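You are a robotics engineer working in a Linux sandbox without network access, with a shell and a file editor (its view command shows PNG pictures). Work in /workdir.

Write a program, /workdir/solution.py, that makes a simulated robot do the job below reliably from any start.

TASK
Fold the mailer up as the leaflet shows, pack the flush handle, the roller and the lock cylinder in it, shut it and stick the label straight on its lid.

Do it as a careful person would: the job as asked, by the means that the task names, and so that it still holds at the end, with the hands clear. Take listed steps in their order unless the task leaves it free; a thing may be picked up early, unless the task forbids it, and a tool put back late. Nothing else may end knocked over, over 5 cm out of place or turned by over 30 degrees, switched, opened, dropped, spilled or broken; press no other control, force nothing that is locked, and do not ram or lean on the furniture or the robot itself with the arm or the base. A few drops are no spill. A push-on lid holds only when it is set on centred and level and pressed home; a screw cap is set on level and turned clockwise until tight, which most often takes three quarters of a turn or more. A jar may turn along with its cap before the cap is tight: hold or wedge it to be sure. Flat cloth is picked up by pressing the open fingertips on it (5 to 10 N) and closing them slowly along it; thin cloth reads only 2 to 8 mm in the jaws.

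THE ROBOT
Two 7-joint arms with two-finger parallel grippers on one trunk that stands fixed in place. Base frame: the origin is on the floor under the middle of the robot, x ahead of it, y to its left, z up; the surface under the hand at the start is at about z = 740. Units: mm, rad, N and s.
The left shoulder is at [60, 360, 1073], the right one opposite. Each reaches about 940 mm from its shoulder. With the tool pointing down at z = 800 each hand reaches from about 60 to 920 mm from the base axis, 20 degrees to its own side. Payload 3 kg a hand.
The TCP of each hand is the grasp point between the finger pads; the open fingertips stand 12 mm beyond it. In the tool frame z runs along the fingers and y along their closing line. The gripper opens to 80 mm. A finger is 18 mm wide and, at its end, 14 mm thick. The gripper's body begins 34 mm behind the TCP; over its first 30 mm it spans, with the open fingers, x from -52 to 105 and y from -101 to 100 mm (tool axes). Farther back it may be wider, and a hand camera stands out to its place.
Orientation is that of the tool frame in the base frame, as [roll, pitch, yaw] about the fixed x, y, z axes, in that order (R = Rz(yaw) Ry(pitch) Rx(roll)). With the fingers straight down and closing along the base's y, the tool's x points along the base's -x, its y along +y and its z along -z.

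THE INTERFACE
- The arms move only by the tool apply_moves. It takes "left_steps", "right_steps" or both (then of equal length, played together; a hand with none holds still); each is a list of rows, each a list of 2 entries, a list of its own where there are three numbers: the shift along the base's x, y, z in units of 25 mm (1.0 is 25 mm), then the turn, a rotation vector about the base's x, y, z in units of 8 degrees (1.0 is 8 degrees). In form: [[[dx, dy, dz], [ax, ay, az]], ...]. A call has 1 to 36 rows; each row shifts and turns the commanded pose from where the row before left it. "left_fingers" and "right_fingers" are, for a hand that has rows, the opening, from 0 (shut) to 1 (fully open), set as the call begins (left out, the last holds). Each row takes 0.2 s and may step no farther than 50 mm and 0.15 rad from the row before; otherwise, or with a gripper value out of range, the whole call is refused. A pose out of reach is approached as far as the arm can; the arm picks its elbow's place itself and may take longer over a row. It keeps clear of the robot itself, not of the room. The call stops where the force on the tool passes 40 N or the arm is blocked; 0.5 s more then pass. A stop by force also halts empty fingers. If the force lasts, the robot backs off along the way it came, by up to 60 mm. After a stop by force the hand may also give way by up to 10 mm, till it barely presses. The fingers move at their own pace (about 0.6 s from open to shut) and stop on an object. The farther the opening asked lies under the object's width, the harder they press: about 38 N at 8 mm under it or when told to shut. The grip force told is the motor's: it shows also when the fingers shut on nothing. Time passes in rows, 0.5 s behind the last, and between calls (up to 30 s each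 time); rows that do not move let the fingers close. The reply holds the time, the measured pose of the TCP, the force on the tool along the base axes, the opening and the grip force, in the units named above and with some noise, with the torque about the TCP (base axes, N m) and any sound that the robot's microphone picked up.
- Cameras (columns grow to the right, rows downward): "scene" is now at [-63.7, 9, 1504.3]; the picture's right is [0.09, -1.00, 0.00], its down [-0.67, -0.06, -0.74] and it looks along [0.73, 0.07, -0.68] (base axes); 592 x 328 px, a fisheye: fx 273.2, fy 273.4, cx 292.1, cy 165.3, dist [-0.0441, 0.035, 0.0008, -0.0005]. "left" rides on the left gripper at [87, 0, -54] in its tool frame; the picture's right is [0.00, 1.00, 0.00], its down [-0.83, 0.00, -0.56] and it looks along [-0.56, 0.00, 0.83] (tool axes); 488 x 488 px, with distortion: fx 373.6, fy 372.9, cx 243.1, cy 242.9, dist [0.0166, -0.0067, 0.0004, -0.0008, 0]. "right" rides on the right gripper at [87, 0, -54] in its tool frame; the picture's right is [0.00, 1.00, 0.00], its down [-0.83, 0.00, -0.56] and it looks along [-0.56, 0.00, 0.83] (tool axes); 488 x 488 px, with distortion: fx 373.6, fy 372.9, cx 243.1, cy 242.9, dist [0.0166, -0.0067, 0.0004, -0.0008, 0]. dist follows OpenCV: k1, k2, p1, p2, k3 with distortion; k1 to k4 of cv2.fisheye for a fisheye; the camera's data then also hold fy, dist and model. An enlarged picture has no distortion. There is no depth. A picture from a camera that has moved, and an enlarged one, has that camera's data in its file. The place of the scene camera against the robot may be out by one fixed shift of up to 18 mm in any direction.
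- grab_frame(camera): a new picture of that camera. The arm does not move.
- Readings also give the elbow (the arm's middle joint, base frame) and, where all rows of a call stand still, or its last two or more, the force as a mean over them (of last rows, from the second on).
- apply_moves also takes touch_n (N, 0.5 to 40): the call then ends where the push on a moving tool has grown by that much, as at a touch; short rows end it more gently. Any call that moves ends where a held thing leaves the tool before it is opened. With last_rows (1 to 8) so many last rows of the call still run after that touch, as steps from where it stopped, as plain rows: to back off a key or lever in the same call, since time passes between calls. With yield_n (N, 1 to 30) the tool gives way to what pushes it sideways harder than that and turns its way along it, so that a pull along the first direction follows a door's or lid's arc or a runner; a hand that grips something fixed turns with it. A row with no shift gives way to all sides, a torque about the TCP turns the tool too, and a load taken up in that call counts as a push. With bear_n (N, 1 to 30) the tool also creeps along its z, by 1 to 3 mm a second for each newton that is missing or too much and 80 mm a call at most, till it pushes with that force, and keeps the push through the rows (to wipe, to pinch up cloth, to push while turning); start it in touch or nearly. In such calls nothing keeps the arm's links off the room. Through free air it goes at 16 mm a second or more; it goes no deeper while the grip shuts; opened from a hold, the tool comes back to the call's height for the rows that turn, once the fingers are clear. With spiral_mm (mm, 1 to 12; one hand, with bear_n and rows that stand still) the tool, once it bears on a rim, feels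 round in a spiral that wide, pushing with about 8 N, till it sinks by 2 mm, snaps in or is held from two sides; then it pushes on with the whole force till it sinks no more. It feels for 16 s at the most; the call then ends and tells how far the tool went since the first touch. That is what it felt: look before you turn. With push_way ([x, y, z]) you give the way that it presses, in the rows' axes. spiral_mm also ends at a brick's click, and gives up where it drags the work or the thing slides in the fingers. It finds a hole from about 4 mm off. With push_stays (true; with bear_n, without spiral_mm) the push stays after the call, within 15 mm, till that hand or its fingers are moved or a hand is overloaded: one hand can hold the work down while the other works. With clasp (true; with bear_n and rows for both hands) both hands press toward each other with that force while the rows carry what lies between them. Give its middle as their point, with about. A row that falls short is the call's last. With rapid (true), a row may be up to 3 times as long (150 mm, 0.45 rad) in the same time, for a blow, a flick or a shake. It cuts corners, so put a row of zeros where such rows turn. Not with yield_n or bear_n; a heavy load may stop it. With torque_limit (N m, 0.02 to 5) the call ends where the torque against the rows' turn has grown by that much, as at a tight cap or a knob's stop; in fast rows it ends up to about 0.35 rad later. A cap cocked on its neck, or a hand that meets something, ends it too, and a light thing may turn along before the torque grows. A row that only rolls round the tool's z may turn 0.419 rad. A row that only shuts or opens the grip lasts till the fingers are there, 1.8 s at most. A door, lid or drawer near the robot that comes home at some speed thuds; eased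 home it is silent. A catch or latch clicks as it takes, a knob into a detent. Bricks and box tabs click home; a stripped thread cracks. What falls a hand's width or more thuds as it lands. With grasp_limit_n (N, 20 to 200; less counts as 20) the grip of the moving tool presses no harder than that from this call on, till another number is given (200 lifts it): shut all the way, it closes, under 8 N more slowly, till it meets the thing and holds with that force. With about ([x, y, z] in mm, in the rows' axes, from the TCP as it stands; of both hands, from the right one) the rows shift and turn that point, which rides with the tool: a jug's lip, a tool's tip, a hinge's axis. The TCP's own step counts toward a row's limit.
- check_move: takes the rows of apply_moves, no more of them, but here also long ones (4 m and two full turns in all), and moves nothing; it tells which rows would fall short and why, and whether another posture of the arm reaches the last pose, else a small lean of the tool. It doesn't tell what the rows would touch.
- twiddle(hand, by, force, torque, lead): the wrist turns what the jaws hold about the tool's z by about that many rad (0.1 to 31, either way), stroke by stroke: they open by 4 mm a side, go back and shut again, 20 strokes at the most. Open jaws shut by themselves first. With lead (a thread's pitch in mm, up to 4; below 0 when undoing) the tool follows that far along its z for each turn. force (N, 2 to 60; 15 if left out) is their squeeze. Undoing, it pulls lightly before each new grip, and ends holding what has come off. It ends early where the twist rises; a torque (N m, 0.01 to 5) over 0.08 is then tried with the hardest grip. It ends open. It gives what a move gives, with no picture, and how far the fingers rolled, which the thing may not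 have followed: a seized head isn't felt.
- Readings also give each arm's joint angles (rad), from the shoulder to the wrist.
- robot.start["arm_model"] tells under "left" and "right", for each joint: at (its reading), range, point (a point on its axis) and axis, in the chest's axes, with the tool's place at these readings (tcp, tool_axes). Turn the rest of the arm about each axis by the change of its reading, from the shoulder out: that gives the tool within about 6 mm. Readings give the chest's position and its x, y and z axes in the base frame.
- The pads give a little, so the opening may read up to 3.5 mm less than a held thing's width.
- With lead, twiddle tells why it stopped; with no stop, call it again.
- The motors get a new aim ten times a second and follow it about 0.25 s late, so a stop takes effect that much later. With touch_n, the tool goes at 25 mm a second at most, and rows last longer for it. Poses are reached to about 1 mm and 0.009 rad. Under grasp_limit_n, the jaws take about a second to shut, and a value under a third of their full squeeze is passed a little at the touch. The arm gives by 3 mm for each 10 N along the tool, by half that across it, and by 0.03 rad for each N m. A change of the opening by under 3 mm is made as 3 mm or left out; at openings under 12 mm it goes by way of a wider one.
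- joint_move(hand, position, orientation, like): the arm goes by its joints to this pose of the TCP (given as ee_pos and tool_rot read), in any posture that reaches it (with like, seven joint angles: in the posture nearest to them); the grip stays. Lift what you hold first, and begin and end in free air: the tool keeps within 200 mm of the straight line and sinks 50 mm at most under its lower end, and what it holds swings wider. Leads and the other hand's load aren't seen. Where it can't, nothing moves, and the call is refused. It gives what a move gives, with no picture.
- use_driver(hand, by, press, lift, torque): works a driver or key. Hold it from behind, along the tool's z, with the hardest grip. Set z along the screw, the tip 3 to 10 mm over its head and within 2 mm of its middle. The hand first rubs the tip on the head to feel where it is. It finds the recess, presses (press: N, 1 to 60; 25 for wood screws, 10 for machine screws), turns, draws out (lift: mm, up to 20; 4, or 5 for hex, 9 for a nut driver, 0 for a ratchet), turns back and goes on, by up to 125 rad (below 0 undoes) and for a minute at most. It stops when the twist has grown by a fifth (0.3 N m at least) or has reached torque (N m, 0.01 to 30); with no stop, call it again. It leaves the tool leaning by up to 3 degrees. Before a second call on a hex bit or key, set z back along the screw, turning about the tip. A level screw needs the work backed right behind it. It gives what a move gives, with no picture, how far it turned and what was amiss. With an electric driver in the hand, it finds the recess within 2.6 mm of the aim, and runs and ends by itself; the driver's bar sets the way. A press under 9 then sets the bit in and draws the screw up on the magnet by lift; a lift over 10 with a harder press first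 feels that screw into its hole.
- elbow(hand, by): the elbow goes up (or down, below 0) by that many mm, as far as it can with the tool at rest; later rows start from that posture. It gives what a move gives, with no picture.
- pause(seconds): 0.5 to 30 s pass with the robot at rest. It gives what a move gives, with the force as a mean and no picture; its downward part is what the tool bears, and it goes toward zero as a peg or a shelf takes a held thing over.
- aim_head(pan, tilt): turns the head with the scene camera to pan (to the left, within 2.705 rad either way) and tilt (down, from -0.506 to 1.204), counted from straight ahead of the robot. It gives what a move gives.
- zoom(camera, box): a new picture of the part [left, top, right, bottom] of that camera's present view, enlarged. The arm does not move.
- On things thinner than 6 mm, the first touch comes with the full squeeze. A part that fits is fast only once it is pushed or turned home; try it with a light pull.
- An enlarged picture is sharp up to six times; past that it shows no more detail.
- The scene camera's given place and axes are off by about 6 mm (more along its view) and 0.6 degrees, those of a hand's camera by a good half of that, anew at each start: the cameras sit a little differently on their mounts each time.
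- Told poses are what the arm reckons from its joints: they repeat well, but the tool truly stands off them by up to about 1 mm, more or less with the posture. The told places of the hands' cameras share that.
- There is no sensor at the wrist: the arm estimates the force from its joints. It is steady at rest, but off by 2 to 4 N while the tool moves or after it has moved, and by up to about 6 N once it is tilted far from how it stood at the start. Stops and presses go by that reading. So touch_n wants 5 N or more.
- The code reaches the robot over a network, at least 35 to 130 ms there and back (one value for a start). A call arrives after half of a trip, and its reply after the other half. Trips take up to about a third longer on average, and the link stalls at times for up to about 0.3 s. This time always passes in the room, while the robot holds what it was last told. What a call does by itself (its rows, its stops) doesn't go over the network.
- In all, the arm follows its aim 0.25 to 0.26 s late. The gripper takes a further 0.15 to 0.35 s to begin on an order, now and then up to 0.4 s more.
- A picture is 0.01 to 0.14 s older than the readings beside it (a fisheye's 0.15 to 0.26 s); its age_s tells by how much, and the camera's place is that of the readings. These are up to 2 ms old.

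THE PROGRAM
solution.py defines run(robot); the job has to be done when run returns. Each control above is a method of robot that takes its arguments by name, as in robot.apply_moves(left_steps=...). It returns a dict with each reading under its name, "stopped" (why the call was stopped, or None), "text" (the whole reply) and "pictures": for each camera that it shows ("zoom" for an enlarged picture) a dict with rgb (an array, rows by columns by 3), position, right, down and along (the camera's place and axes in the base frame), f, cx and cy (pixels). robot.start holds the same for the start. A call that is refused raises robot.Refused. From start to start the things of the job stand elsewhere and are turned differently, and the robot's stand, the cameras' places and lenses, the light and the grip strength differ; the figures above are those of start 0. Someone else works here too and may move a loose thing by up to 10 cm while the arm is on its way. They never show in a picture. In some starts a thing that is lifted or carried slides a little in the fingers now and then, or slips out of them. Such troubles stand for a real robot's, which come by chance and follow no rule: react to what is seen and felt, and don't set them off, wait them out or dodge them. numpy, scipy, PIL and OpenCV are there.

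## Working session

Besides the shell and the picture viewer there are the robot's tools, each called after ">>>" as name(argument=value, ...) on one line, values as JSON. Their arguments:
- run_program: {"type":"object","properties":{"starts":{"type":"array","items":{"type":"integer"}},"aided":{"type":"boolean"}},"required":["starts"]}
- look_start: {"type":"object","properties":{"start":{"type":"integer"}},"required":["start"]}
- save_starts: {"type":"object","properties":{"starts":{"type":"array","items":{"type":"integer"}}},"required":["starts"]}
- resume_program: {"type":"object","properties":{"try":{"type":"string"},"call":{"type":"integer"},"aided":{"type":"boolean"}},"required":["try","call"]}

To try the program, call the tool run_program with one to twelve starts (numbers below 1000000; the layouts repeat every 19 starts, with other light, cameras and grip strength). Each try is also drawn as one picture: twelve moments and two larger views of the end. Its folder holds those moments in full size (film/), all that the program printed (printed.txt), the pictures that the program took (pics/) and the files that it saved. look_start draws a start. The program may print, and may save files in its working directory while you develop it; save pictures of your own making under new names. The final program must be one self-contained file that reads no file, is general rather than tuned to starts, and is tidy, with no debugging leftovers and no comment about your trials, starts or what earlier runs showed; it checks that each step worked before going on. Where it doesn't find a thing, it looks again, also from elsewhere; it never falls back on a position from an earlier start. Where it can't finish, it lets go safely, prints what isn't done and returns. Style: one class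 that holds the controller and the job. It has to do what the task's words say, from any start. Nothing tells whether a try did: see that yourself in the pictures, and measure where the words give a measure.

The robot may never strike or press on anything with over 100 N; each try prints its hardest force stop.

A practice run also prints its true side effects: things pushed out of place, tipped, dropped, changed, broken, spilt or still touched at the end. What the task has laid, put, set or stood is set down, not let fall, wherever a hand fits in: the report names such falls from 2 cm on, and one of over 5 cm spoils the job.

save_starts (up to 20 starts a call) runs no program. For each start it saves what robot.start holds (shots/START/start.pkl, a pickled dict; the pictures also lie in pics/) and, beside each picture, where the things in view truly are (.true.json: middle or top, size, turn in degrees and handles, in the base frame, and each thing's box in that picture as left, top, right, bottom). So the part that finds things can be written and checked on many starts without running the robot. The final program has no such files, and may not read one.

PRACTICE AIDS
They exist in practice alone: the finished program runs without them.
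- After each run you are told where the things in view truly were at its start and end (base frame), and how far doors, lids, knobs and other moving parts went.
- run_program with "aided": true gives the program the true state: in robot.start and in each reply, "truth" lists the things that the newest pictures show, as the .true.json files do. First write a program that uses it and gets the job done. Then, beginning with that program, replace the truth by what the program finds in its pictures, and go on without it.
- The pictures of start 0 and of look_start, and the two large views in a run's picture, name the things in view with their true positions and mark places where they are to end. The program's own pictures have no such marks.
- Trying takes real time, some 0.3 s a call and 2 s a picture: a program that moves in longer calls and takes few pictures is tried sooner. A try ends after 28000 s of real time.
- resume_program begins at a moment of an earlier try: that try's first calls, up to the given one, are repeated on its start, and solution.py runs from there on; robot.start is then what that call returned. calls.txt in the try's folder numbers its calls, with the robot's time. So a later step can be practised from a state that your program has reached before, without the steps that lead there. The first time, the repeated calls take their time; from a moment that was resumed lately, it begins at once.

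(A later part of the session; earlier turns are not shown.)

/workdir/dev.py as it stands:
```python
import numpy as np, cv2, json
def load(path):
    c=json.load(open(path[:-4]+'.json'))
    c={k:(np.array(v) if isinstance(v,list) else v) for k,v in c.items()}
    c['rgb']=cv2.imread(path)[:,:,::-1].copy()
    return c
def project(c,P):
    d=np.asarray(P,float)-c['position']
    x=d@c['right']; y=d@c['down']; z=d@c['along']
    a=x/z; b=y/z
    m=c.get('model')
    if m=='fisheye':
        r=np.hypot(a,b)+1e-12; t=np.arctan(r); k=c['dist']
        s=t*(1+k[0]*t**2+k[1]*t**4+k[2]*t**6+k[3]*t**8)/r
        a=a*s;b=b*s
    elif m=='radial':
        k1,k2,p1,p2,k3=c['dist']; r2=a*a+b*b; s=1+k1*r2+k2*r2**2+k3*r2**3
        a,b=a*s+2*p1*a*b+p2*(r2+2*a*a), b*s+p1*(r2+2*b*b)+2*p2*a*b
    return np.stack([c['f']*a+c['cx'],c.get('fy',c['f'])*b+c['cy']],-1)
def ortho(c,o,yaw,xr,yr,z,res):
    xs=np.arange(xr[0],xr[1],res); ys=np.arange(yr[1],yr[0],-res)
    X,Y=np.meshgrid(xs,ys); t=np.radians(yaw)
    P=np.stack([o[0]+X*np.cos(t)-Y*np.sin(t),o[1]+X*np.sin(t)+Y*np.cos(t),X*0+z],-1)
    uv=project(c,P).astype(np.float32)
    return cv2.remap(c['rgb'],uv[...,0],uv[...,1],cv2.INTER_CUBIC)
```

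```bash
cd /workdir && cat src/c_see.py src/d_things.py
```

```text
    # ---- pictures

    def picture(self, camera, around=None):
        """A new picture of a camera; with around, one enlarged to hold these points."""
        if around is None:
            view = dict(self.robot.grab_frame(camera=camera)['pictures'][camera])
        else:
            pixels = project(self.corrected(self.overview), around)[0].reshape(-1, 2)
            height, width = self.overview['rgb'].shape[:2]
            low = np.clip(pixels.min(0), 0, (width - 40, height - 40))
            high = np.clip(pixels.max(0), low + 39, (width - 1, height - 1))
            reply = self.robot.zoom(camera=camera, box=[int(v) for v in (*low, *high)])
            view = dict(reply['pictures']['zoom'])
        return self.prepare(view, camera)

    def prepare(self, view, camera):
        view['camera'] = camera
        view['axes'] = np.stack([view['right'], view['down'], view['along']], 1).astype(float)
        view['position'] = np.array(view['position'], float)
        view['chroma'] = chroma(view['rgb'])
        view['hidden'] = self.robot_mask(view)
        return view

    def corrected(self, view, state=None):
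        """A picture's camera with the error of its mount taken out."""
        error = [(state or self.state)[view['camera'], i] for i in range(6)]
        twist = Rotation.from_rotvec(error[3:], degrees=True).as_matrix()
        return {**view, 'position': view['position'] + view['axes'] @ error[:3],
                'axes': view['axes'] @ twist}

    def robot_mask(self, view):
        """The pixels that the arms and hands may cover."""
        camera = self.corrected(view)
        parts = []
        for hand in HANDS:
            position, rot = self.measured(hand)
            boxes = hand_boxes(self.reading[hand + '_opening'])
            own = hand == view['camera']
            parts += [position + rot.apply(corners(vec(*low) - 2, vec(*high) + 2))
                      for low, high in (boxes[:4] if own else boxes)]
            if not own:
                joints = [vec(60, -360 * SIDE[hand], 1073), self.reading[hand + '_elbow'],
                          position - rot.apply([0, 0, 240])]
                parts += [point + BALL * 95 for start, end in zip(joints, joints[1:])
                          for point in np.linspace(start, end, 9)]
        mask = np.zeros(view['rgb'].shape[:2], np.uint8)
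        for part in parts:
            pixels, depth = project(camera, part)
            if depth.min() > 10:
                fill(mask, pixels, convex=True)
        return mask > 0

    def cardness(self, view):
        """1 where a picture has the colour of card, 0 for the table's, else not a number."""
        if 'card' not in view:
            tint = view['chroma'][..., :2] - self.table_tint[view['camera']]
            level = (tint @ CARD_TINT / (CARD_TINT @ CARD_TINT)).astype(np.float32)
            vivid = cv2.morphologyEx(np.uint8(level > 2.8), cv2.MORPH_OPEN, np.ones((5, 5)))
            unknown = view['hidden'] | (cv2.dilate(vivid, np.ones((7, 7))) > 0)
            view['card'] = np.where(unknown, np.nan, np.clip(level, 0, 1)).astype(np.float32)
        return view['card']

    def from_above(self, view, image, grid, height=0.0, outside=0.0):
        """An image as it falls on the points (rows, columns, 2) of a level plane."""
        points = np.dstack([grid, np.full(grid.shape[:2], TABLE + height)])
        pixels, depth = project(self.corrected(view), points)
        pixels[depth < 10] = -10
        return sample(image, pixels, outside)

    def learn_tint(self, view):
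        """Take the table's colour in this camera from the two commonest colours on it."""
        colours = self.from_above(view, view['chroma'], MAP, outside=np.nan)
        seen = self.from_above(view, np.uint8(~view['hidden']), MAP) > 0
        colours = colours[seen & np.isfinite(colours).all(-1)]
        bins = np.arange(-0.3, 0.6, 0.01)
        counts = cv2.GaussianBlur(np.histogram2d(*colours[:, :2].T, [bins, bins])[0], (0, 0), 1.2)
        both = counts * np.roll(counts, -np.round(CARD_TINT / 0.01).astype(int), (0, 1))
        tint = bins[list(np.unravel_index(both.argmax(), both.shape))] + 0.005
        table = colours[np.linalg.norm(colours[:, :2] - tint, axis=1) < 0.03]
        self.table_tint[view['camera']] = np.median(table[:, :2], 0)
        self.table_light[view['camera']] = np.median(table[:, 2])

    # ---- the mailer in pictures

    @staticmethod
    def silhouette(camera, frames):
        mask = np.zeros(camera['rgb'].shape[:2], np.uint8)
        for name, panel in PANELS.items():
            faces = [panel_points(frames, name, panel[3], face) for face in (-1, 1)]
            pixels, depth = project(camera, np.concatenate(faces))
            if depth.min() > 10:
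                fill(mask, pixels, convex=True)
        return mask

    def search_mailer(self, view, yaws):
        """Find the mailer anywhere on the table; returns the share of it that matches."""
        card = np.nan_to_num(2 * self.from_above(view, self.cardness(view), MAP, outside=np.nan) - 1)
        half = 100
        card = np.pad(card, half).astype(np.float32)
        eye = self.corrected(view)['position']
        best = (-np.inf, None, None)
        for yaw in yaws:
            frames = panel_frames({**self.state, 'yaw': yaw})
            shape = np.zeros((2 * half + 1,) * 2, np.uint8)
            for name, panel in PANELS.items():
                points = panel_points(frames, name, panel[3]) - eye
                points = eye + points * (TABLE - eye[2]) / points[:, 2:]
                fill(shape, (points[:, 1::-1] - (self.state['y'], self.state['x'])) / CELL + half)
            rim = cv2.dilate(shape, np.ones((7, 7))) - shape
            template = (shape.astype(np.float32) - rim) / float(shape.sum() + rim.sum())
            _, score, _, (column, row) = cv2.minMaxLoc(cv2.matchTemplate(card, template, cv2.TM_CCORR))
            if score > best[0]:
                best = (score, MAP[row, column], yaw)
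        self.state.update(x=float(best[1][0]), y=float(best[1][1]), yaw=wrap(best[2]))
        return best[0]

    def match_edges(self, view, state, reach):
        """Pair points of the mailer's expected silhouette with the edges of card near them."""
        camera, frames = self.corrected(view, state), panel_frames(state)
        mask = self.silhouette(camera, frames)
        names = np.concatenate([[name] * len(RIMS[name][0]) for name in PANELS])
        flat = np.concatenate([RIMS[name][0] for name in PANELS])

        def rim(step, face):
            return project(camera, np.concatenate([
                panel_points(frames, name, points + step * ways, face)
                for name, (points, ways) in RIMS.items()]))

        (inner, depth), (outer, _), (ahead, _) = rim(0, 1), rim(0, -1), rim(1, 1)
        normal = (ahead - inner)[:, ::-1] * (1, -1)
        normal /= np.linalg.norm(normal, axis=1, keepdims=True) + 1e-9
        index = np.tile(np.arange(len(flat)), 2)
        normal = np.concatenate([normal, -normal])
        face = np.where(((inner - outer)[index] * normal).sum(1) > 0, 1, -1)
        pixel = np.where(face[:, None] > 0, inner[index], outer[index])
        beyond = sample(mask, pixel[:, None] + normal[:, None] * vec(2.5, 4.5)[:, None], 1)
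        keep = (beyond.max(1) == 0) & (depth[index] > 30)
        index, normal, face, pixel = index[keep], normal[keep], face[keep], pixel[keep]
        if not len(index):
            return None
        scale = camera['f'] / depth[index]
        span = int(np.ceil(reach * np.median(scale))) + 4
        offsets = np.arange(-span, span + 1.0)
        profile = sample(self.cardness(view), pixel[:, None] + normal[:, None] * offsets[:, None], np.nan)
        fall = sum(weight * (profile[:, 3 - k:profile.shape[1] - 3 - k]
                             - profile[:, 3 + k:profile.shape[1] - 3 + k])
                   for k, weight in ((1, 0.4), (2, 0.4), (3, 0.2)))
        offsets = offsets[3:-3]
        seen = np.isfinite(fall[:, len(offsets) // 2])
        fall = np.nan_to_num(fall)
        peak = np.clip((fall * (1 - 0.3 * (offsets / span) ** 2)).argmax(1), 1, len(offsets) - 2)
        low, top, high = (fall[np.arange(len(peak)), peak + k] for k in (-1, 0, 1))
        found = (top > 0.4) & (top >= np.maximum(low, high)) & (np.minimum(low, high) > 0)
        shift = offsets[peak] + 0.5 * (high - low) / np.maximum(2 * top - low - high, 1e-3)
        return {'view': view, 'names': names[index][found], 'flat': flat[index][found],
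                'face': face[found], 'normal': normal[found] / scale[found, None],
                'pixel': (pixel + normal * shift[:, None])[found], 'seen': names[index][seen]}

    def edge_errors(self, matches, state):
        """How far, in mm, each matched point lies off its edge."""
        frames, errors = panel_frames(state), []
        for match in matches:
            points = np.zeros((len(match['names']), 3))
            for name, rows in match['rows'].items():
                points[rows] = panel_points(frames, name, match['flat'][rows], match['face'][rows, None])
            pixels = project(self.corrected(match['view'], state), points)[0]
            errors.append(((pixels - match['pixel']) * match['normal']).sum(1))
        return np.concatenate(errors)

    def fit(self, views, doubt, reaches=(10, 6, 3, 2)):
        """Fit the values named in doubt (name: likely error) to the edges in some pictures.

        Returns the share of the silhouette in sight that was met, and its length.
        """
        keys, spread = list(doubt), np.array(list(doubt.values()), float)
        state, change = dict(self.state), np.zeros(len(keys))

        def changed(by):
            return {**self.state, **{k: self.state[k] + v for k, v in zip(keys, by * spread)}}

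        for reach in reaches:
            matches = [m for m in (self.match_edges(view, state, reach) for view in views) if m]
            if sum(len(m['names']) for m in matches) < 10:
                return 0.0, 0.0
            for match in matches:
                match['rows'] = {n: np.flatnonzero(match['names'] == n) for n in set(match['names'])}
            errors = self.edge_errors(matches, state)
            slopes = np.stack([(self.edge_errors(matches, changed(change + step)) - errors) / 0.01
                               for step in 0.01 * np.eye(len(keys))], 1)
            step = np.zeros(len(keys))
            for width in np.geomspace(reach, reach / 4, 6):
                weights = 0.5 / (1 + ((errors + slopes @ step) / width) ** 2) ** 2
                information = slopes.T @ (slopes * weights[:, None]) + np.eye(len(keys))
                step = -np.linalg.solve(information, slopes.T @ (weights * errors) + change)
            change = change + step
            state = changed(change)
        self.state = state
        self.error = dict(zip(keys, spread * np.sqrt(np.diag(np.linalg.inv(information)))))
        self.last = matches, errors + slopes @ step
        met = (np.abs(errors + slopes @ step) < 1.5).sum()
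        return met / max(sum(len(m['seen']) for m in matches), 1), met * 5.0

    # ---- the other things in pictures

    def looks_like(self, view, name):
        """How much each pixel has the colour of an item or of the label, from 0 to 1."""
        red, yellow = np.moveaxis(view['chroma'][..., :2] - self.table_tint[view['camera']], -1, 0)
        light = view['chroma'][..., 2] - self.table_light[view['camera']]

        def over(values, level, softness=0.1):
            return np.clip(0.5 + (values - level) / (2 * softness), 0, 1)

        if name == 'roller':
            match = over(red, 0.34) * over(yellow, 0.3)
        elif name == 'lock cylinder':
            match = over(yellow, 0.36) * over(-red, -0.36)
        elif name == 'flush handle':
            grey = over(-yellow, 0.08, 0.03) * over(-light, 0.0)
            match = np.maximum(over(-light, 0.65, 0.25) * over(-yellow, -0.25), grey)
            match = np.maximum(match, over(red, 0.5) * over(-yellow, -0.3))
        elif name == 'header':
            match = over(-yellow, 0.5, 0.15)
        else:
            match = np.maximum(over(-yellow, 0.5, 0.15), over(light, 0.18))
        return match.astype(np.float32)

    @staticmethod
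    def placed(points, place):
        """Points of a thing's own frame in the base frame, for its place (x, y, yaw)."""
        return turn('z', place[2]).apply(points) + (place[0], place[1], TABLE)

    def search_patch(self, view, image, patches, height, allowed):
        """The best place for a pattern of level rectangles (x0, y0, x1, y1, weight) in an image."""
        image = np.where(view['hidden'], 0, 2 * image - 1).astype(np.float32)
        half = 24
        plan = np.pad(self.from_above(view, cv2.GaussianBlur(image, (0, 0), 1), MAP, height), half)
        best = (-np.inf, None)
        for yaw in range(0, 360, 6):
            template = np.zeros((2 * half + 1,) * 2, np.float32)
            for x0, y0, x1, y1, weight in patches:
                points = turn('z', yaw).apply([(x0, y0, 0), (x1, y0, 0), (x1, y1, 0), (x0, y1, 0)])
                area = np.zeros(template.shape, np.uint8)
                fill(area, points[:, 1::-1] / CELL + half)
                template[area > 0] = weight
            scores = cv2.matchTemplate(plan, template / np.abs(template).sum(), cv2.TM_CCORR)
            _, score, _, (column, row) = cv2.minMaxLoc(scores, np.uint8(allowed))
            if score > best[0]:
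                best = (score, vec(*MAP[row, column], yaw))
        return best

    def fit_outline(self, view, image, shape, guess, spread):
        """Fit the outline of shape(values), a convex set of points, to a bright patch.

        Returns the values and the contrast along the outline, which is 1 at best.
        """
        camera = self.corrected(view)
        image = np.where(view['hidden'], np.nan, image).astype(np.float32)
        scale = camera['f'] / max(project(camera, shape(guess))[1].mean(), 30)

        def contrast(values, width):
            hull = cv2.convexHull(project(camera, shape(values))[0].astype(np.float32))[:, 0]
            sides = np.roll(hull, -1, 0) - hull
            lengths = np.linalg.norm(sides, axis=1)
            inward = sides[:, ::-1] * (-1, 1) / (lengths[:, None] + 1e-9)
            points = hull[:, None] + sides[:, None] * np.linspace(0.03, 0.97, 20)[:, None]
            steps = [sample(image, points + inward[:, None] * depth, np.nan)
                     - sample(image, points - inward[:, None] * depth, np.nan)
                     for depth in width * vec(0.25, 0.6, 1)]
            return np.nan_to_num(np.mean(steps, 0)).mean(1) @ lengths / lengths.sum()

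        values = np.array(guess, float)
        for width, share in ((max(6 * scale, 4), 1), (max(2 * scale, 2.5), 0.3)):
            simplex = np.vstack([values, values + np.diag(spread) * share])
            result = minimize(lambda v: -contrast(v, width), values, method='Nelder-Mead',
                              options={'initial_simplex': simplex, 'xatol': 0.05, 'fatol': 1e-3})
            values = result.x
        return values, -result.fun

    def find_item(self, view, name, allowed, floor=0.0):
        """The place (x, y, yaw) of an item in a picture, or None."""
        length, width, height = ITEMS[name]
        image = self.looks_like(view, name)
        size = int(view['f'] / np.linalg.norm(view['position'] - (*self.items.get(name, (480, 0))[:2], TABLE)) * 11)
        image = cv2.morphologyEx(image, cv2.MORPH_CLOSE, cv2.getStructuringElement(cv2.MORPH_ELLIPSE, (size | 1,) * 2))
        x, y = length / 2, width / 2
        patches = [(-x - 16, -y - 16, x + 16, y + 16, -1), (-x - 4, -y - 4, x + 4, y + 4, 0), (-x, -y, x, y, 2)]
        score, guess = self.search_patch(view, image, patches, floor + height / 2, allowed)
        if score < 0.45:
            return None
        box = corners((-x, -y, floor), (x, y, floor + height))
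        place, contrast = self.fit_outline(view, image, lambda v: self.placed(box, v), guess, (3, 3, 4))
        self.last = score, contrast
        return place if contrast > 0.3 else None

    def find_label(self, view, height, allowed):
        """The place of the label where it lies level at a height, or None."""
        x, y = LABEL[0] / 2, LABEL[1] / 2
        paper = cv2.morphologyEx(self.looks_like(view, 'label'), cv2.MORPH_CLOSE, np.ones((7, 7)))
        header = self.looks_like(view, 'header')
        score, guess = self.search_patch(
            view, paper, [(-x - 12, -y - 12, x + 12, y + 12, -2), (-x, -y, x, y, 1)], height, allowed)
        if score < 0.45:
            return None
        strip = np.array([[(u, y - 7, height) for u in np.linspace(-30, 30, 13)]])
        camera = self.corrected(view)
        guess = max((guess + (0, 0, half) for half in (0, 180)),
                    key=lambda v: sample(header, project(camera, self.placed(strip[0], v))[0][None]).mean())
        sheet = corners((-x, -y, height), (x, y, height))
        place, contrast = self.fit_outline(view, paper, lambda v: self.placed(sheet, v), guess, (3, 3, 4))
        self.last = score, contrast
        return place if contrast > 0.4 else None

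    def map_table(self, view):
        """Find the table's near edge, and how far each spot is from things that must stay."""
        red, yellow, light = np.moveaxis(self.from_above(view, view['chroma'], MAP, outside=np.nan), -1, 0)
        rows, columns = MAP[:, 0, 0], MAP[0, :, 1]
        profile = np.nanmedian(np.nan_to_num(light[:, np.abs(columns - self.state['y']) < 450]), 1)
        rise = np.roll(profile, -3) - np.roll(profile, 1)
        rise[(rows < rows[4]) | (rows > self.state['x'])] = 0
        strong = np.flatnonzero(rise > min(0.2, 0.5 * rise.max()))
        self.edge = rows[strong[-1]] + CELL
        tint = np.dstack([red, yellow]) - self.table_tint['scene']
        level = np.clip(tint @ CARD_TINT / (CARD_TINT @ CARD_TINT), 0, 1.3)
        odd = np.linalg.norm(tint - level[..., None] * CARD_TINT, axis=-1)
        free = np.uint8((odd < 0.05) & (np.abs(light - self.table_light['scene'] + 0.1) < 0.5))
        for name, place in self.items.items():
            x, y = ITEMS[name][0] / 2 + 25, ITEMS[name][1] / 2 + 25
            self.paint(free, self.placed(corners((-x, -y, 0), (x, y, 0)), place))
        self.paint(free, self.placed(BLANK * 1.03, [self.state[k] for k in ('x', 'y', 'yaw')]))
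        free = cv2.morphologyEx(free, cv2.MORPH_CLOSE, np.ones((2, 2)))
        free[rows < self.edge + 12] = 0
        free = cv2.morphologyEx(free, cv2.MORPH_OPEN, np.ones((5, 5)))
        labels = cv2.connectedComponents(free, connectivity=4)[1]
        self.table = labels == np.bincount(labels[free > 0]).argmax()
        clear = np.uint8(self.table | (rows < self.edge + 24)[:, None])
        seam = np.flatnonzero(self.table.sum(0) > 40)[-1]
        wider = clear.copy()
        wider[:, seam - 4:seam + 9] = 1
        self.room, self.head_room = (
            CELL * (cv2.distanceTransform(area, cv2.DIST_L2, 5) - cv2.distanceTransform(1 - area, cv2.DIST_L2, 5))
            for area in (clear, wider))

    @staticmethod
    def cells(points):
        return (np.asarray(points)[..., 1::-1] - MAP[0, 0, ::-1]) / CELL

    def paint(self, mask, points):
        """Paint the hull of some points of the base frame into a mask of the table."""
        fill(mask, self.cells(points), convex=True)

    def least(self, field, points):
        """The least value that a map of the table has at some points."""
        return float(sample(field, self.cells(points).reshape(1, -1, 2)).min())
```

```bash
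cd /workdir && cat src/e_open.py; cat mock.py off.py
```

```text
    # ---- taking stock

    def mailer_place(self):
        return vec(self.state['x'], self.state['y'], self.state['yaw'])

    def mailer_picture(self, margin=35):
        frames = panel_frames(self.state)
        points = np.concatenate([panel_points(frames, name, panel[3]) for name, panel in PANELS.items()])
        return self.picture('scene', points[:, None] + corners((-margin, -margin, 0), (margin, margin, 0)))

    def camera_pose(self, target, rot, distance):
        """The pose, turned by rot, in which a hand's camera looks at a point from a distance."""
        return at(target, rot, CAMERA_PLACE + distance * CAMERA_VIEW)

    def survey(self):
        """Find the flat blank, and measure on it how the three cameras sit on their mounts."""
        self.take(self.robot.aim_head(pan=-0.1, tilt=0.95))
        self.park(*HANDS)
        self.overview = self.picture('scene')
        self.learn_tint(self.overview)
        if self.search_mailer(self.overview, range(0, 360, 5)) < 0.5:
            raise Trouble('the blank is not in sight')
        place = {'x': 10, 'y': 10, 'yaw': 4}
        views = []
        for hand in HANDS:
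            for roll in (-55, 55):
                self.work_in(*self.placed([0, 50, 0], self.mailer_place())[:2], -90)
                rot = turn('z', roll * SIDE[hand]) * turn('x', -20) * ACROSS
                self.travel({hand: self.camera_pose((0, 0, 0), rot, 420)})
                view = self.picture(hand)
                if hand not in self.table_tint:
                    self.learn_tint(view)
                    self.search_mailer(view, self.state['yaw'] + vec(-4, 0, 4))
                views.append(view)
            self.park(hand)
        mounts = {(hand, i): 3.5 if i < 3 else 0.35 for hand in HANDS for i in range(6)}
        self.fit(views, {**place, **mounts}, (14, 8, 4, 2))
        true = dict(self.state)
        views.append(self.mailer_picture(70))
        self.search_mailer(views[-1], [true['yaw']])
        shift = vec(true['x'] - self.state['x'], true['y'] - self.state['y'], 0) @ views[-1]['axes']
        self.state = {**true, **{('scene', i): shift[i] for i in range(3)}}
        mount = {('scene', i): 20 if i < 3 else 0.8 for i in range(6)}
        self.fit(views[-1:], mount, (14, 8, 4))
        share, _ = self.fit(views, {**place, **mounts, **mount}, (3, 2, 2))
        self.views = views
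        if share < 0.6:
            raise Trouble('the cameras do not agree on the blank')

    def look(self, expected=None):
        """Measure where the mailer is and how it is folded, given what the last step aimed at."""
        expected = expected or {}
        self.state.update(expected)
        doubt = {'x': 5, 'y': 5, 'yaw': 2, **{name: 8 if name in expected else 2 for name in CREASES}}
        self.fit([self.mailer_picture()], doubt)
        self.work_on_mailer()

    def table_picture(self):
        return self.picture('scene', corners((220, -620, TABLE), (840, 440, TABLE)))

    def find_things(self):
        """Find the label and the items, and map the free part of the table."""
        view = self.table_picture()
        self.label = self.find_label(view, LABEL_HEIGHT, np.ones(MAP.shape[:2]))
        if self.label is None:
            raise Trouble('the label is not in sight')
        self.overview = self.picture('scene')
        self.map_table(self.overview)
        for name in ITEMS:
            place = self.find_item(view, name, self.open_ground())
            if place is None:
                raise Trouble(f'the {name} is not in sight')
            self.items[name] = place
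        self.map_table(self.overview)

    def open_ground(self):
        """The spots where an item may lie: on the table or in small gaps of its free part."""
        ground = np.uint8(self.room > -22) & (MAP[..., 0] > self.edge)
        feeder = np.zeros(ground.shape, np.uint8)
        self.paint(feeder, self.placed(corners((-70, -55, 0), (70, 110, 0)), self.label))
        return ground & (1 - feeder)

    # ---- making room

    def hand_room(self, pose):
        """How far a hand that works low down keeps from the things that must stay."""
        position, rot = pose
        return self.least(self.head_room, position + rot.apply(HAND_POINTS))

    def best_place(self, places, needs, cost):
        """Of places for the mailer, a cheap one that leaves room for it and the hands."""
        def worth(place):
            room = min(self.least(self.room, self.placed(BLANK_POINTS, place)),
                       self.least(self.head_room, self.placed(needs, place)))
            return 20 * min(room, 10) - cost(place)
        return max(places, key=worth)

    def plan_places(self):
        """Choose where the first fold is made, where the rest, and the blank's way there."""
        start = self.mailer_place()
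        front = self.edge + 122
        places = [vec(x, y, -90) for x in np.arange(front, max(front, 480) + 1, 10) for y in range(-200, 141, 10)]
        work = self.best_place(places, WORK_LANES, lambda p: abs(p[0] - 480) + 0.5 * abs(p[1] + 40))
        places = [vec(work[0] + dx, y, yaw) for dx in (-40, 0, 40) for y in range(-160, 171, 10)
                  for yaw in range(-120, -59, 10)]
        if abs(wrap(start[2] + 90)) < 30 and start[0] > work[0] - 45:
            places.append(start)
        stage = self.best_place(places, SQUEEZE_LANES, lambda p: 0.5 * (
            np.linalg.norm(p[:2] - work[:2]) + 3 * abs(p[2] + 90) + 120 * (p is not start)))
        if stage is start:
            return [start], work
        first, last = (vec(*self.placed(PIVOT, place)[:2], place[2]) for place in (start, stage))
        last[2] = first[2] + wrap(last[2] - first[2])
        vias = [first[:2] + (dx, dy) for dx in range(-120, 121, 20) for dy in range(-120, 161, 20)]
        ways = [[first, last]] + [[first, vec(*via, first[2]), vec(*via, last[2]), last]
                                  for via in vias if via[0] > self.edge + 130]

        def worth(way):
            room = np.array([self.least(self.room, self.placed(BLANK_POINTS, p)) for p in self.along(way)])
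            length = np.linalg.norm(np.diff(way, axis=0)[:, :2], axis=1).sum()
            return 20 * min(room.min(), room[0], 14) + 20 * np.minimum(room, 14).mean() - 0.3 * length

        return self.along(max(ways, key=worth)), work

    def along(self, way):
        """The places of the blank as its pivot goes through some places, in short steps."""
        steps = [way[0]]
        for start, end in zip(way, way[1:]):
            count = int(np.ceil(max(np.linalg.norm((end - start)[:2]) / 20, abs(end[2] - start[2]) / 5)))
            steps += list(np.linspace(start, end, count + 1)[1:])
        return [vec(*self.placed(-PIVOT, step)[:2], step[2]) for step in steps]

    def grasps(self, name, place):
        """The two ways to take an item that lies at a place, as poses of the base frame."""
        _, lengthwise, offset = GRIPS[name]
        poses = []
        for half in (0, 180):
            camera = turn('z', place[2] + half + 90 * lengthwise).apply([1, 0, 0])
            poses.append(at(vec(*place[:2], TABLE + 5) + offset * camera, axes([0, 0, -1], camera)))
        return sorted(poses, key=lambda pose: pose[1].apply([1, 0, 0]) @ vec(1, -0.4, 0))

    def finger_room(self, name, pose):
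        """How far the open fingers keep from the other items when they take one."""
        half = min(GRIPS[name][0] + 16, 80) / 2
        fingers = pose[0] + pose[1].apply([(x, s * y, 0) for x in (-10, 0, 10)
                                          for y in (half, half + 8, half + 16) for s in (-1, 1)])
        gaps = [100.0]
        for other, place in self.items.items():
            if other != name:
                local = turn('z', -place[2]).apply(fingers - (*place[:2], 0))[:, :2]
                gaps.append((np.abs(local) - item_extent(other)).max(1).min())
        return min(gaps)

    def clear_way(self, way, work):
        """Move aside the items that lie where the blank or the hands will pass."""
        taken = np.zeros(MAP.shape[:2], np.uint8)
        for place in way + list(np.linspace(way[-1], vec(*work[:2], way[-1][2] + wrap(work[2] - way[-1][2])), 6)):
            self.paint(taken, self.placed(BLANK, place))
        self.paint(taken, self.placed(corners((-295, -25, 0), (295, 25, 0)), way[-1]))
        self.paint(taken, self.placed(corners((-300, -45, 0), (300, 30, 0)), work))
        self.paint(taken, self.placed(corners((-215, 0, 0), (215, 110, 0)), work))
        apart = CELL * cv2.distanceTransform(1 - taken, cv2.DIST_L2, 5)

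        def distance(field, name, place):
            x, y = item_extent(name)
            return self.least(field, self.placed([(u, v, 0) for u in (-x, 0, x) for v in (-y, y)], place))

        def ease(name, place):
            return max(min(self.finger_room(name, pose), self.hand_room(pose))
                       for pose in self.grasps(name, place))

        def worth(name, place):
            if min(distance(apart, name, place), distance(self.room, name, place) + 6) < 14:
                return -np.inf
            x, y = item_extent(name)
            others = [np.linalg.norm(self.placed([(u, 0, 0) for u in (-x, 0, x)], place)[:, None]
                                     - self.placed([(u * item_extent(n)[0], 0, 0) for u in (-1, 0, 1)], p), axis=-1).min()
                      for n, p in self.items.items() if n != name]
            stretch = np.linalg.norm(place[:2] - (60, 360))
            return (8 * min(ease(name, place), 12) + 8 * min(*others, 75) + 3 * min(distance(apart, name, place), 30)
                    - 3 * max(380 - stretch, stretch - 660, 0) - 0.2 * np.linalg.norm(place[:2] - self.items[name][:2]))

        for _ in range(2 * len(ITEMS)):
            blocking = [name for name, place in self.items.items() if distance(apart, name, place) < 10]
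            if not blocking:
                return
            name = max(blocking, key=lambda n: min(ease(n, self.items[n]), 10) + 0.01 * self.items[n][0])
            spots = [vec(x, y, yaw) for x in np.arange(self.edge + 40, 800, 20)
                     for y in np.arange(work[1], 460, 15) for yaw in (0, 90)]
            self.set_aside(name, max(spots, key=lambda spot: worth(name, spot)))
        raise Trouble('items are still in the way of the blank')

    def locate(self, name):
        """Find an item anew with the left hand's camera, else with the head's."""
        near = np.linalg.norm(MAP - self.items[name][:2], axis=-1) < 130
        place = self.find_item(self.picture('left'), name, near & self.open_ground())
        if place is None:
            self.park('left')
            place = self.find_item(self.table_picture(), name, self.open_ground())
        if place is None:
            raise Trouble(f'the {name} is not in sight')
        change = place - self.items[name]
        self.items[name] = place
        return max(np.linalg.norm(change[:2]), abs(wrap(change[2], 180)))

    def pick(self, name):
        """Take an item off the table with the left hand; returns the pose that it was taken in."""
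        width = GRIPS[name][0]
        opening = min(width + 16, 80)

        def grasp():
            poses = sorted(self.grasps(name, self.items[name]),
                           key=lambda pose: min(self.finger_room(name, pose), self.hand_room(pose)) < 2)
            return [self.to_work(pose) for pose in poses]

        for _ in range(6):
            poses = [pose for pose in grasp()
                     if self.can_reach({'left': self.route('left', shifted(pose, dz=100), 100) + [pose]})]
            if not poses:
                raise Trouble(f'the {name} is out of reach')
            self.travel({'left': shifted(poses[0], dz=100)}, {'left': opening})
            if self.locate(name) > 15:
                continue
            self.move({'left': shifted(self.nearest(grasp()), dz=40)})
            if self.locate(name) > 5:
                continue
            pose = self.nearest(grasp())
            self.move({'left': shifted(pose, dz=18)}, step=20)
            if self.move({'left': pose}, step=8, strict=False):
                self.move(jaws={'left': 0}, wait=3)
                if abs(self.opening('left') - width) < 3 or abs(self.opening('left') - 2 * item_extent(name)[1]) < 9:
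                    return pose
            self.let_go('left', opening, 60)
        raise Trouble(f'the {name} could not be taken')

    def nearest(self, poses):
        return min(poses, key=lambda pose: (pose[1] * self.now('left')[1].inv()).magnitude())

    def set_aside(self, name, spot):
        pose = self.pick(name)
        goal = max(self.grasps(name, spot), key=lambda p: min(self.finger_room(name, p), self.hand_room(p), 8))
        goal = self.to_work(goal)
        self.move({'left': shifted(pose, dz=30)}, step=15)
        if self.move({'left': self.route('left', shifted(goal, dz=30), 30)}, step=25, spin=0.1, strict=False):
            self.move({'left': shifted(goal, dz=1)}, step=8, strict=False)
            self.items[name] = spot
        self.let_go('left', min(GRIPS[name][0] + 16, 80), 95)
        self.locate(name)

    def cage_pose(self, place, corner, roll, gap, dz=1.2):
        """Shut fingertips in a corner between an ear and a side flap, in the base frame."""
        half = (14, 9) if roll % 180 == 0 else (9, 14)
        point = (corner[0] * (156 + half[0] + gap), corner[1] * (57.5 + half[1] + gap), dz)
        return at(self.placed(point, place), turn('z', place[2] + roll) * ACROSS)

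    def cages(self, way):
        """Ways to hold the blank by two opposite corners, those that take it farthest first."""
        options = []
        for corner in itertools.product((-1, 1), repeat=2):
            grips, run, strain = {}, len(way), 0
            for hand, own in zip(HANDS, (corner, (-corner[0], -corner[1]))):
                trials = []
                for roll in (0, 90, 180, 270):
                    winds = [abs(wrap(place[2] + 90 + roll)) for place in way]
                    good = [wind < 130 and self.hand_room(self.cage_pose(place, own, roll, 0)) > 4
                            for wind, place in zip(winds, way)] + [False]
                    trials.append((-good.index(False), max(winds[:good.index(False) + 1]), roll))
                length, wind, roll = min(trials)
                grips[hand], run, strain = (own, roll), min(run, -length), strain + wind
            line = np.degrees(np.arctan2(70 * corner[1], 168 * corner[0]))
            skews = [abs(wrap(place[2] + line - 90)) for place in way]
            run = min(run, ([skew < 73 for skew in skews] + [False]).index(False))
            if run > 1:
                options.append((-run, strain + 3 * max(skews[:run]), corner, grips))
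        return [(-run, grips) for run, _, _, grips in sorted(options)]

    def slide_blank(self, way):
        """Slide the flat blank along its way, caught between the fingertips of both hands."""
        while len(way) > 1:
            self.look()
            way = [self.mailer_place(), *way[1:]]
            for run, grips in self.cages(way):
                def poses(places, gap, dz=1.2):
                    return {hand: [self.to_work(self.cage_pose(place, *grips[hand], gap, dz)) for place in places]
                            for hand in HANDS}
                above = {hand: path[0] for hand, path in poses(way[:1], 6, 60).items()}
                paths = poses(way[:run:max(run // 6, 1)] + [way[run - 1]], 0)
                if self.can_reach({hand: self.route(hand, above[hand], 100) + paths[hand] for hand in HANDS}):
                    break
            else:
                raise Trouble('the hands cannot get round the blank')
            self.travel(above, dict.fromkeys(HANDS, 0))
            self.move(poses(way[:1], 6, 10), step=20)
            self.move(poses(way[:1], 6), step=4)
            self.move(poses(way[:1], 2), step=4)
            self.move(poses(way[1:run], 2), step=10, spin=0.06, wait=1)
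            way = way[run - 1:]
            self.move(poses(way[:1], 7), step=4)
            self.move(poses(way[:1], 7, 60), step=20)
            self.state.update(x=way[0][0], y=way[0][1], yaw=way[0][2])
            self.park(*HANDS)
# kinematic mock that only catches code errors: python3 mock.py
import os,pickle,json,sys
os.makedirs('/tmp/mock',exist_ok=True); os.chdir('/tmp/mock')
exec(open('/workdir/solution.py').read())
class Mock:
    class Refused(Exception): pass
    def __init__(s):
        s.start=pickle.load(open('/workdir/shots/8/start.pkl','rb')); s.r={k:v for k,v in s.start.items() if k not in('pictures','truth')}; s.r.update(stopped=None,text='heard: click')
        s.job=None; s.things={'flush handle':vec(630,128,62),'roller':vec(360,135,61),'lock cylinder':vec(544,58,-77)}; s.label=vec(609,-498,-80)
    def pose(s,h): return np.array(s.r[h+'_ee_pos']),Rotation.from_euler('xyz',s.r[h+'_tool_rot'])
    def apply_moves(s,**k):
        for h in HANDS:
            p,R=s.pose(h)
            assert len(k.get(h+'_steps',[]))<=36
            for d,a in k.get(h+'_steps',[]):
                assert np.linalg.norm(d)<=2.001 and np.linalg.norm(a)*8<=8.6,(d,a)
                p=p+25*np.array(d); R=Rotation.from_rotvec(8*np.array(a),degrees=True)*R
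            s.r[h+'_ee_pos']=p; s.r[h+'_tool_rot']=R.as_euler('xyz')
            if h+'_fingers' in k:
                assert 0<=k[h+'_fingers']<=1
                f=[x for x in traceback.extract_stack() if x.name=='pick']
                s.r[h+'_opening']=max(80*k[h+'_fingers'],GRIPS[sys._getframe(0).f_back and s.name()][0] if f else 2.5)
        return dict(s.r)
    def name(s):
        f=sys._getframe()
        while f.f_code.co_name!='pick': f=f.f_back
        return f.f_locals['name']
    def aim_head(s,**k): return dict(s.r)
    pause=joint_move=elbow=aim_head
    def check_move(s,**k): return {'text':''}
    def render(s,c):
        f=sys._getframe()
        while not isinstance(f.f_locals.get('self'),MailerJob): f=f.f_back
        j=f.f_locals['self']; c={**c,'axes':np.stack([c['right'],c['down'],c['along']],1)}; im=np.full(c['rgb'].shape,60,np.uint8)
        def poly(P,col):
            p,d=project(c,P)
            if d.min()>5: cv2.fillConvexPoly(im,cv2.convexHull(np.round(np.clip(p,-1e4,1e4)*16).astype(np.int32)),col,cv2.LINE_AA,4)
        for x in range(270,950,40):
            for y in range(-800,280,40): poly(corners((x,y,740),(x+41,y+41,740)),(160,147,125))
        st=dict(j.state) if hasattr(j,'views') or 'work' in j.__dict__ else {**j.state,'x':393,'y':-132,'yaw':-101}
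        F=panel_frames(st)
        for n in PANELS: poly(panel_points(F,n,PANELS[n][3],1),(176,143,106))
        for n,col in zip(ITEMS,((30,30,30),(225,110,45),(200,160,50))):
            x,y,z=ITEMS[n]; poly(j.placed(corners((-x/2,-y/2,0),(x/2,y/2,z)),j.items.get(n,s.things[n])),col)
        poly(j.placed(corners((-60,-21,0),(60,97,74)),s.label),(50,52,58)); poly(j.placed(corners((-38,-45,75),(38,45,75)),s.label),(235,230,230)); poly(j.placed(corners((-38,31,75),(38,45,75)),s.label),(60,60,150))
        c['rgb']=im; return c
    def grab_frame(s,camera):
        c=dict(s.start['pictures'][camera])
        if camera!='scene':
            p,R=s.pose(camera); c.update(position=p+R.apply([87,0,-54]),right=R.apply([0,1,0]),down=R.apply([-.829,0,-.559]),along=R.apply([-.559,0,.829]))
        return {'pictures':{camera:s.render(c)}}
    def zoom(s,camera,box):
        c=dict(s.start['pictures'][camera]); c.pop('dist'); c.pop('model'); c.pop('fy')
        b=(np.array(box).reshape(2,2)-(c['cx'],c['cy']))/c['f']; t=np.tan(np.linalg.norm(b,axis=1))/np.linalg.norm(b,axis=1); b=b*t[:,None]
        f=592/(b[1]-b[0]).max(); m=b.mean(0); c.update(f=f,cx=296-f*m[0],cy=296-f*m[1],rgb=np.zeros((592,592,3),np.uint8))
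        return {'pictures':{'zoom':s.render(c)}}
run(Mock())
# offline harness
import json,pickle,glob,time,sys
exec(open('/workdir/src/a_geom.py').read())
np.set_printoptions(precision=2,suppress=True,linewidth=200)
exec(''.join(open(f).read() for f in sorted(glob.glob('/workdir/src/[b-g]_*.py'))))
class Off(MailerJob):
    def __init__(s): s.work_in(0,0,-90)
from dev import load
def measured(s,h): return np.array(s.reading[h+'_ee_pos']), Rotation.from_euler('xyz',s.reading[h+'_tool_rot'])
Off.measured=measured
def new(reading=None):
    o=Off(); o.reading=reading; o.table_tint={}; o.table_light={}; o.items={}
    o.state={'x':450.,'y':0.,'yaw':-90.,**{n:0. for n in CREASES},**{(c,i):0. for c in ('scene',)+HANDS for i in range(6)}}
    return o
def shot(k):
    st=pickle.load(open(f'/workdir/shots/{k}/start.pkl','rb')); o=new(st)
    T={}
    for c in ('left','right','scene'): T.update({t['name']:t for t in json.load(open(f'/workdir/shots/{k}/pics/000_{c}.true.json'))['things']})
    return o,T
def overlay(o,v):
    im=v['rgb'][:,:,::-1].copy(); cam=o.corrected(v); F=panel_frames(o.state)
    im[v['hidden']]=(im[v['hidden']]*0.6).astype(np.uint8)
    for n in PANELS:
        p,d=project(cam,panel_points(F,n,PANELS[n][3]))
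        if d.min()>10: cv2.polylines(im,[np.round(p*16).astype(np.int32)],True,(255,80,0),1,cv2.LINE_AA,4)
    return im
```

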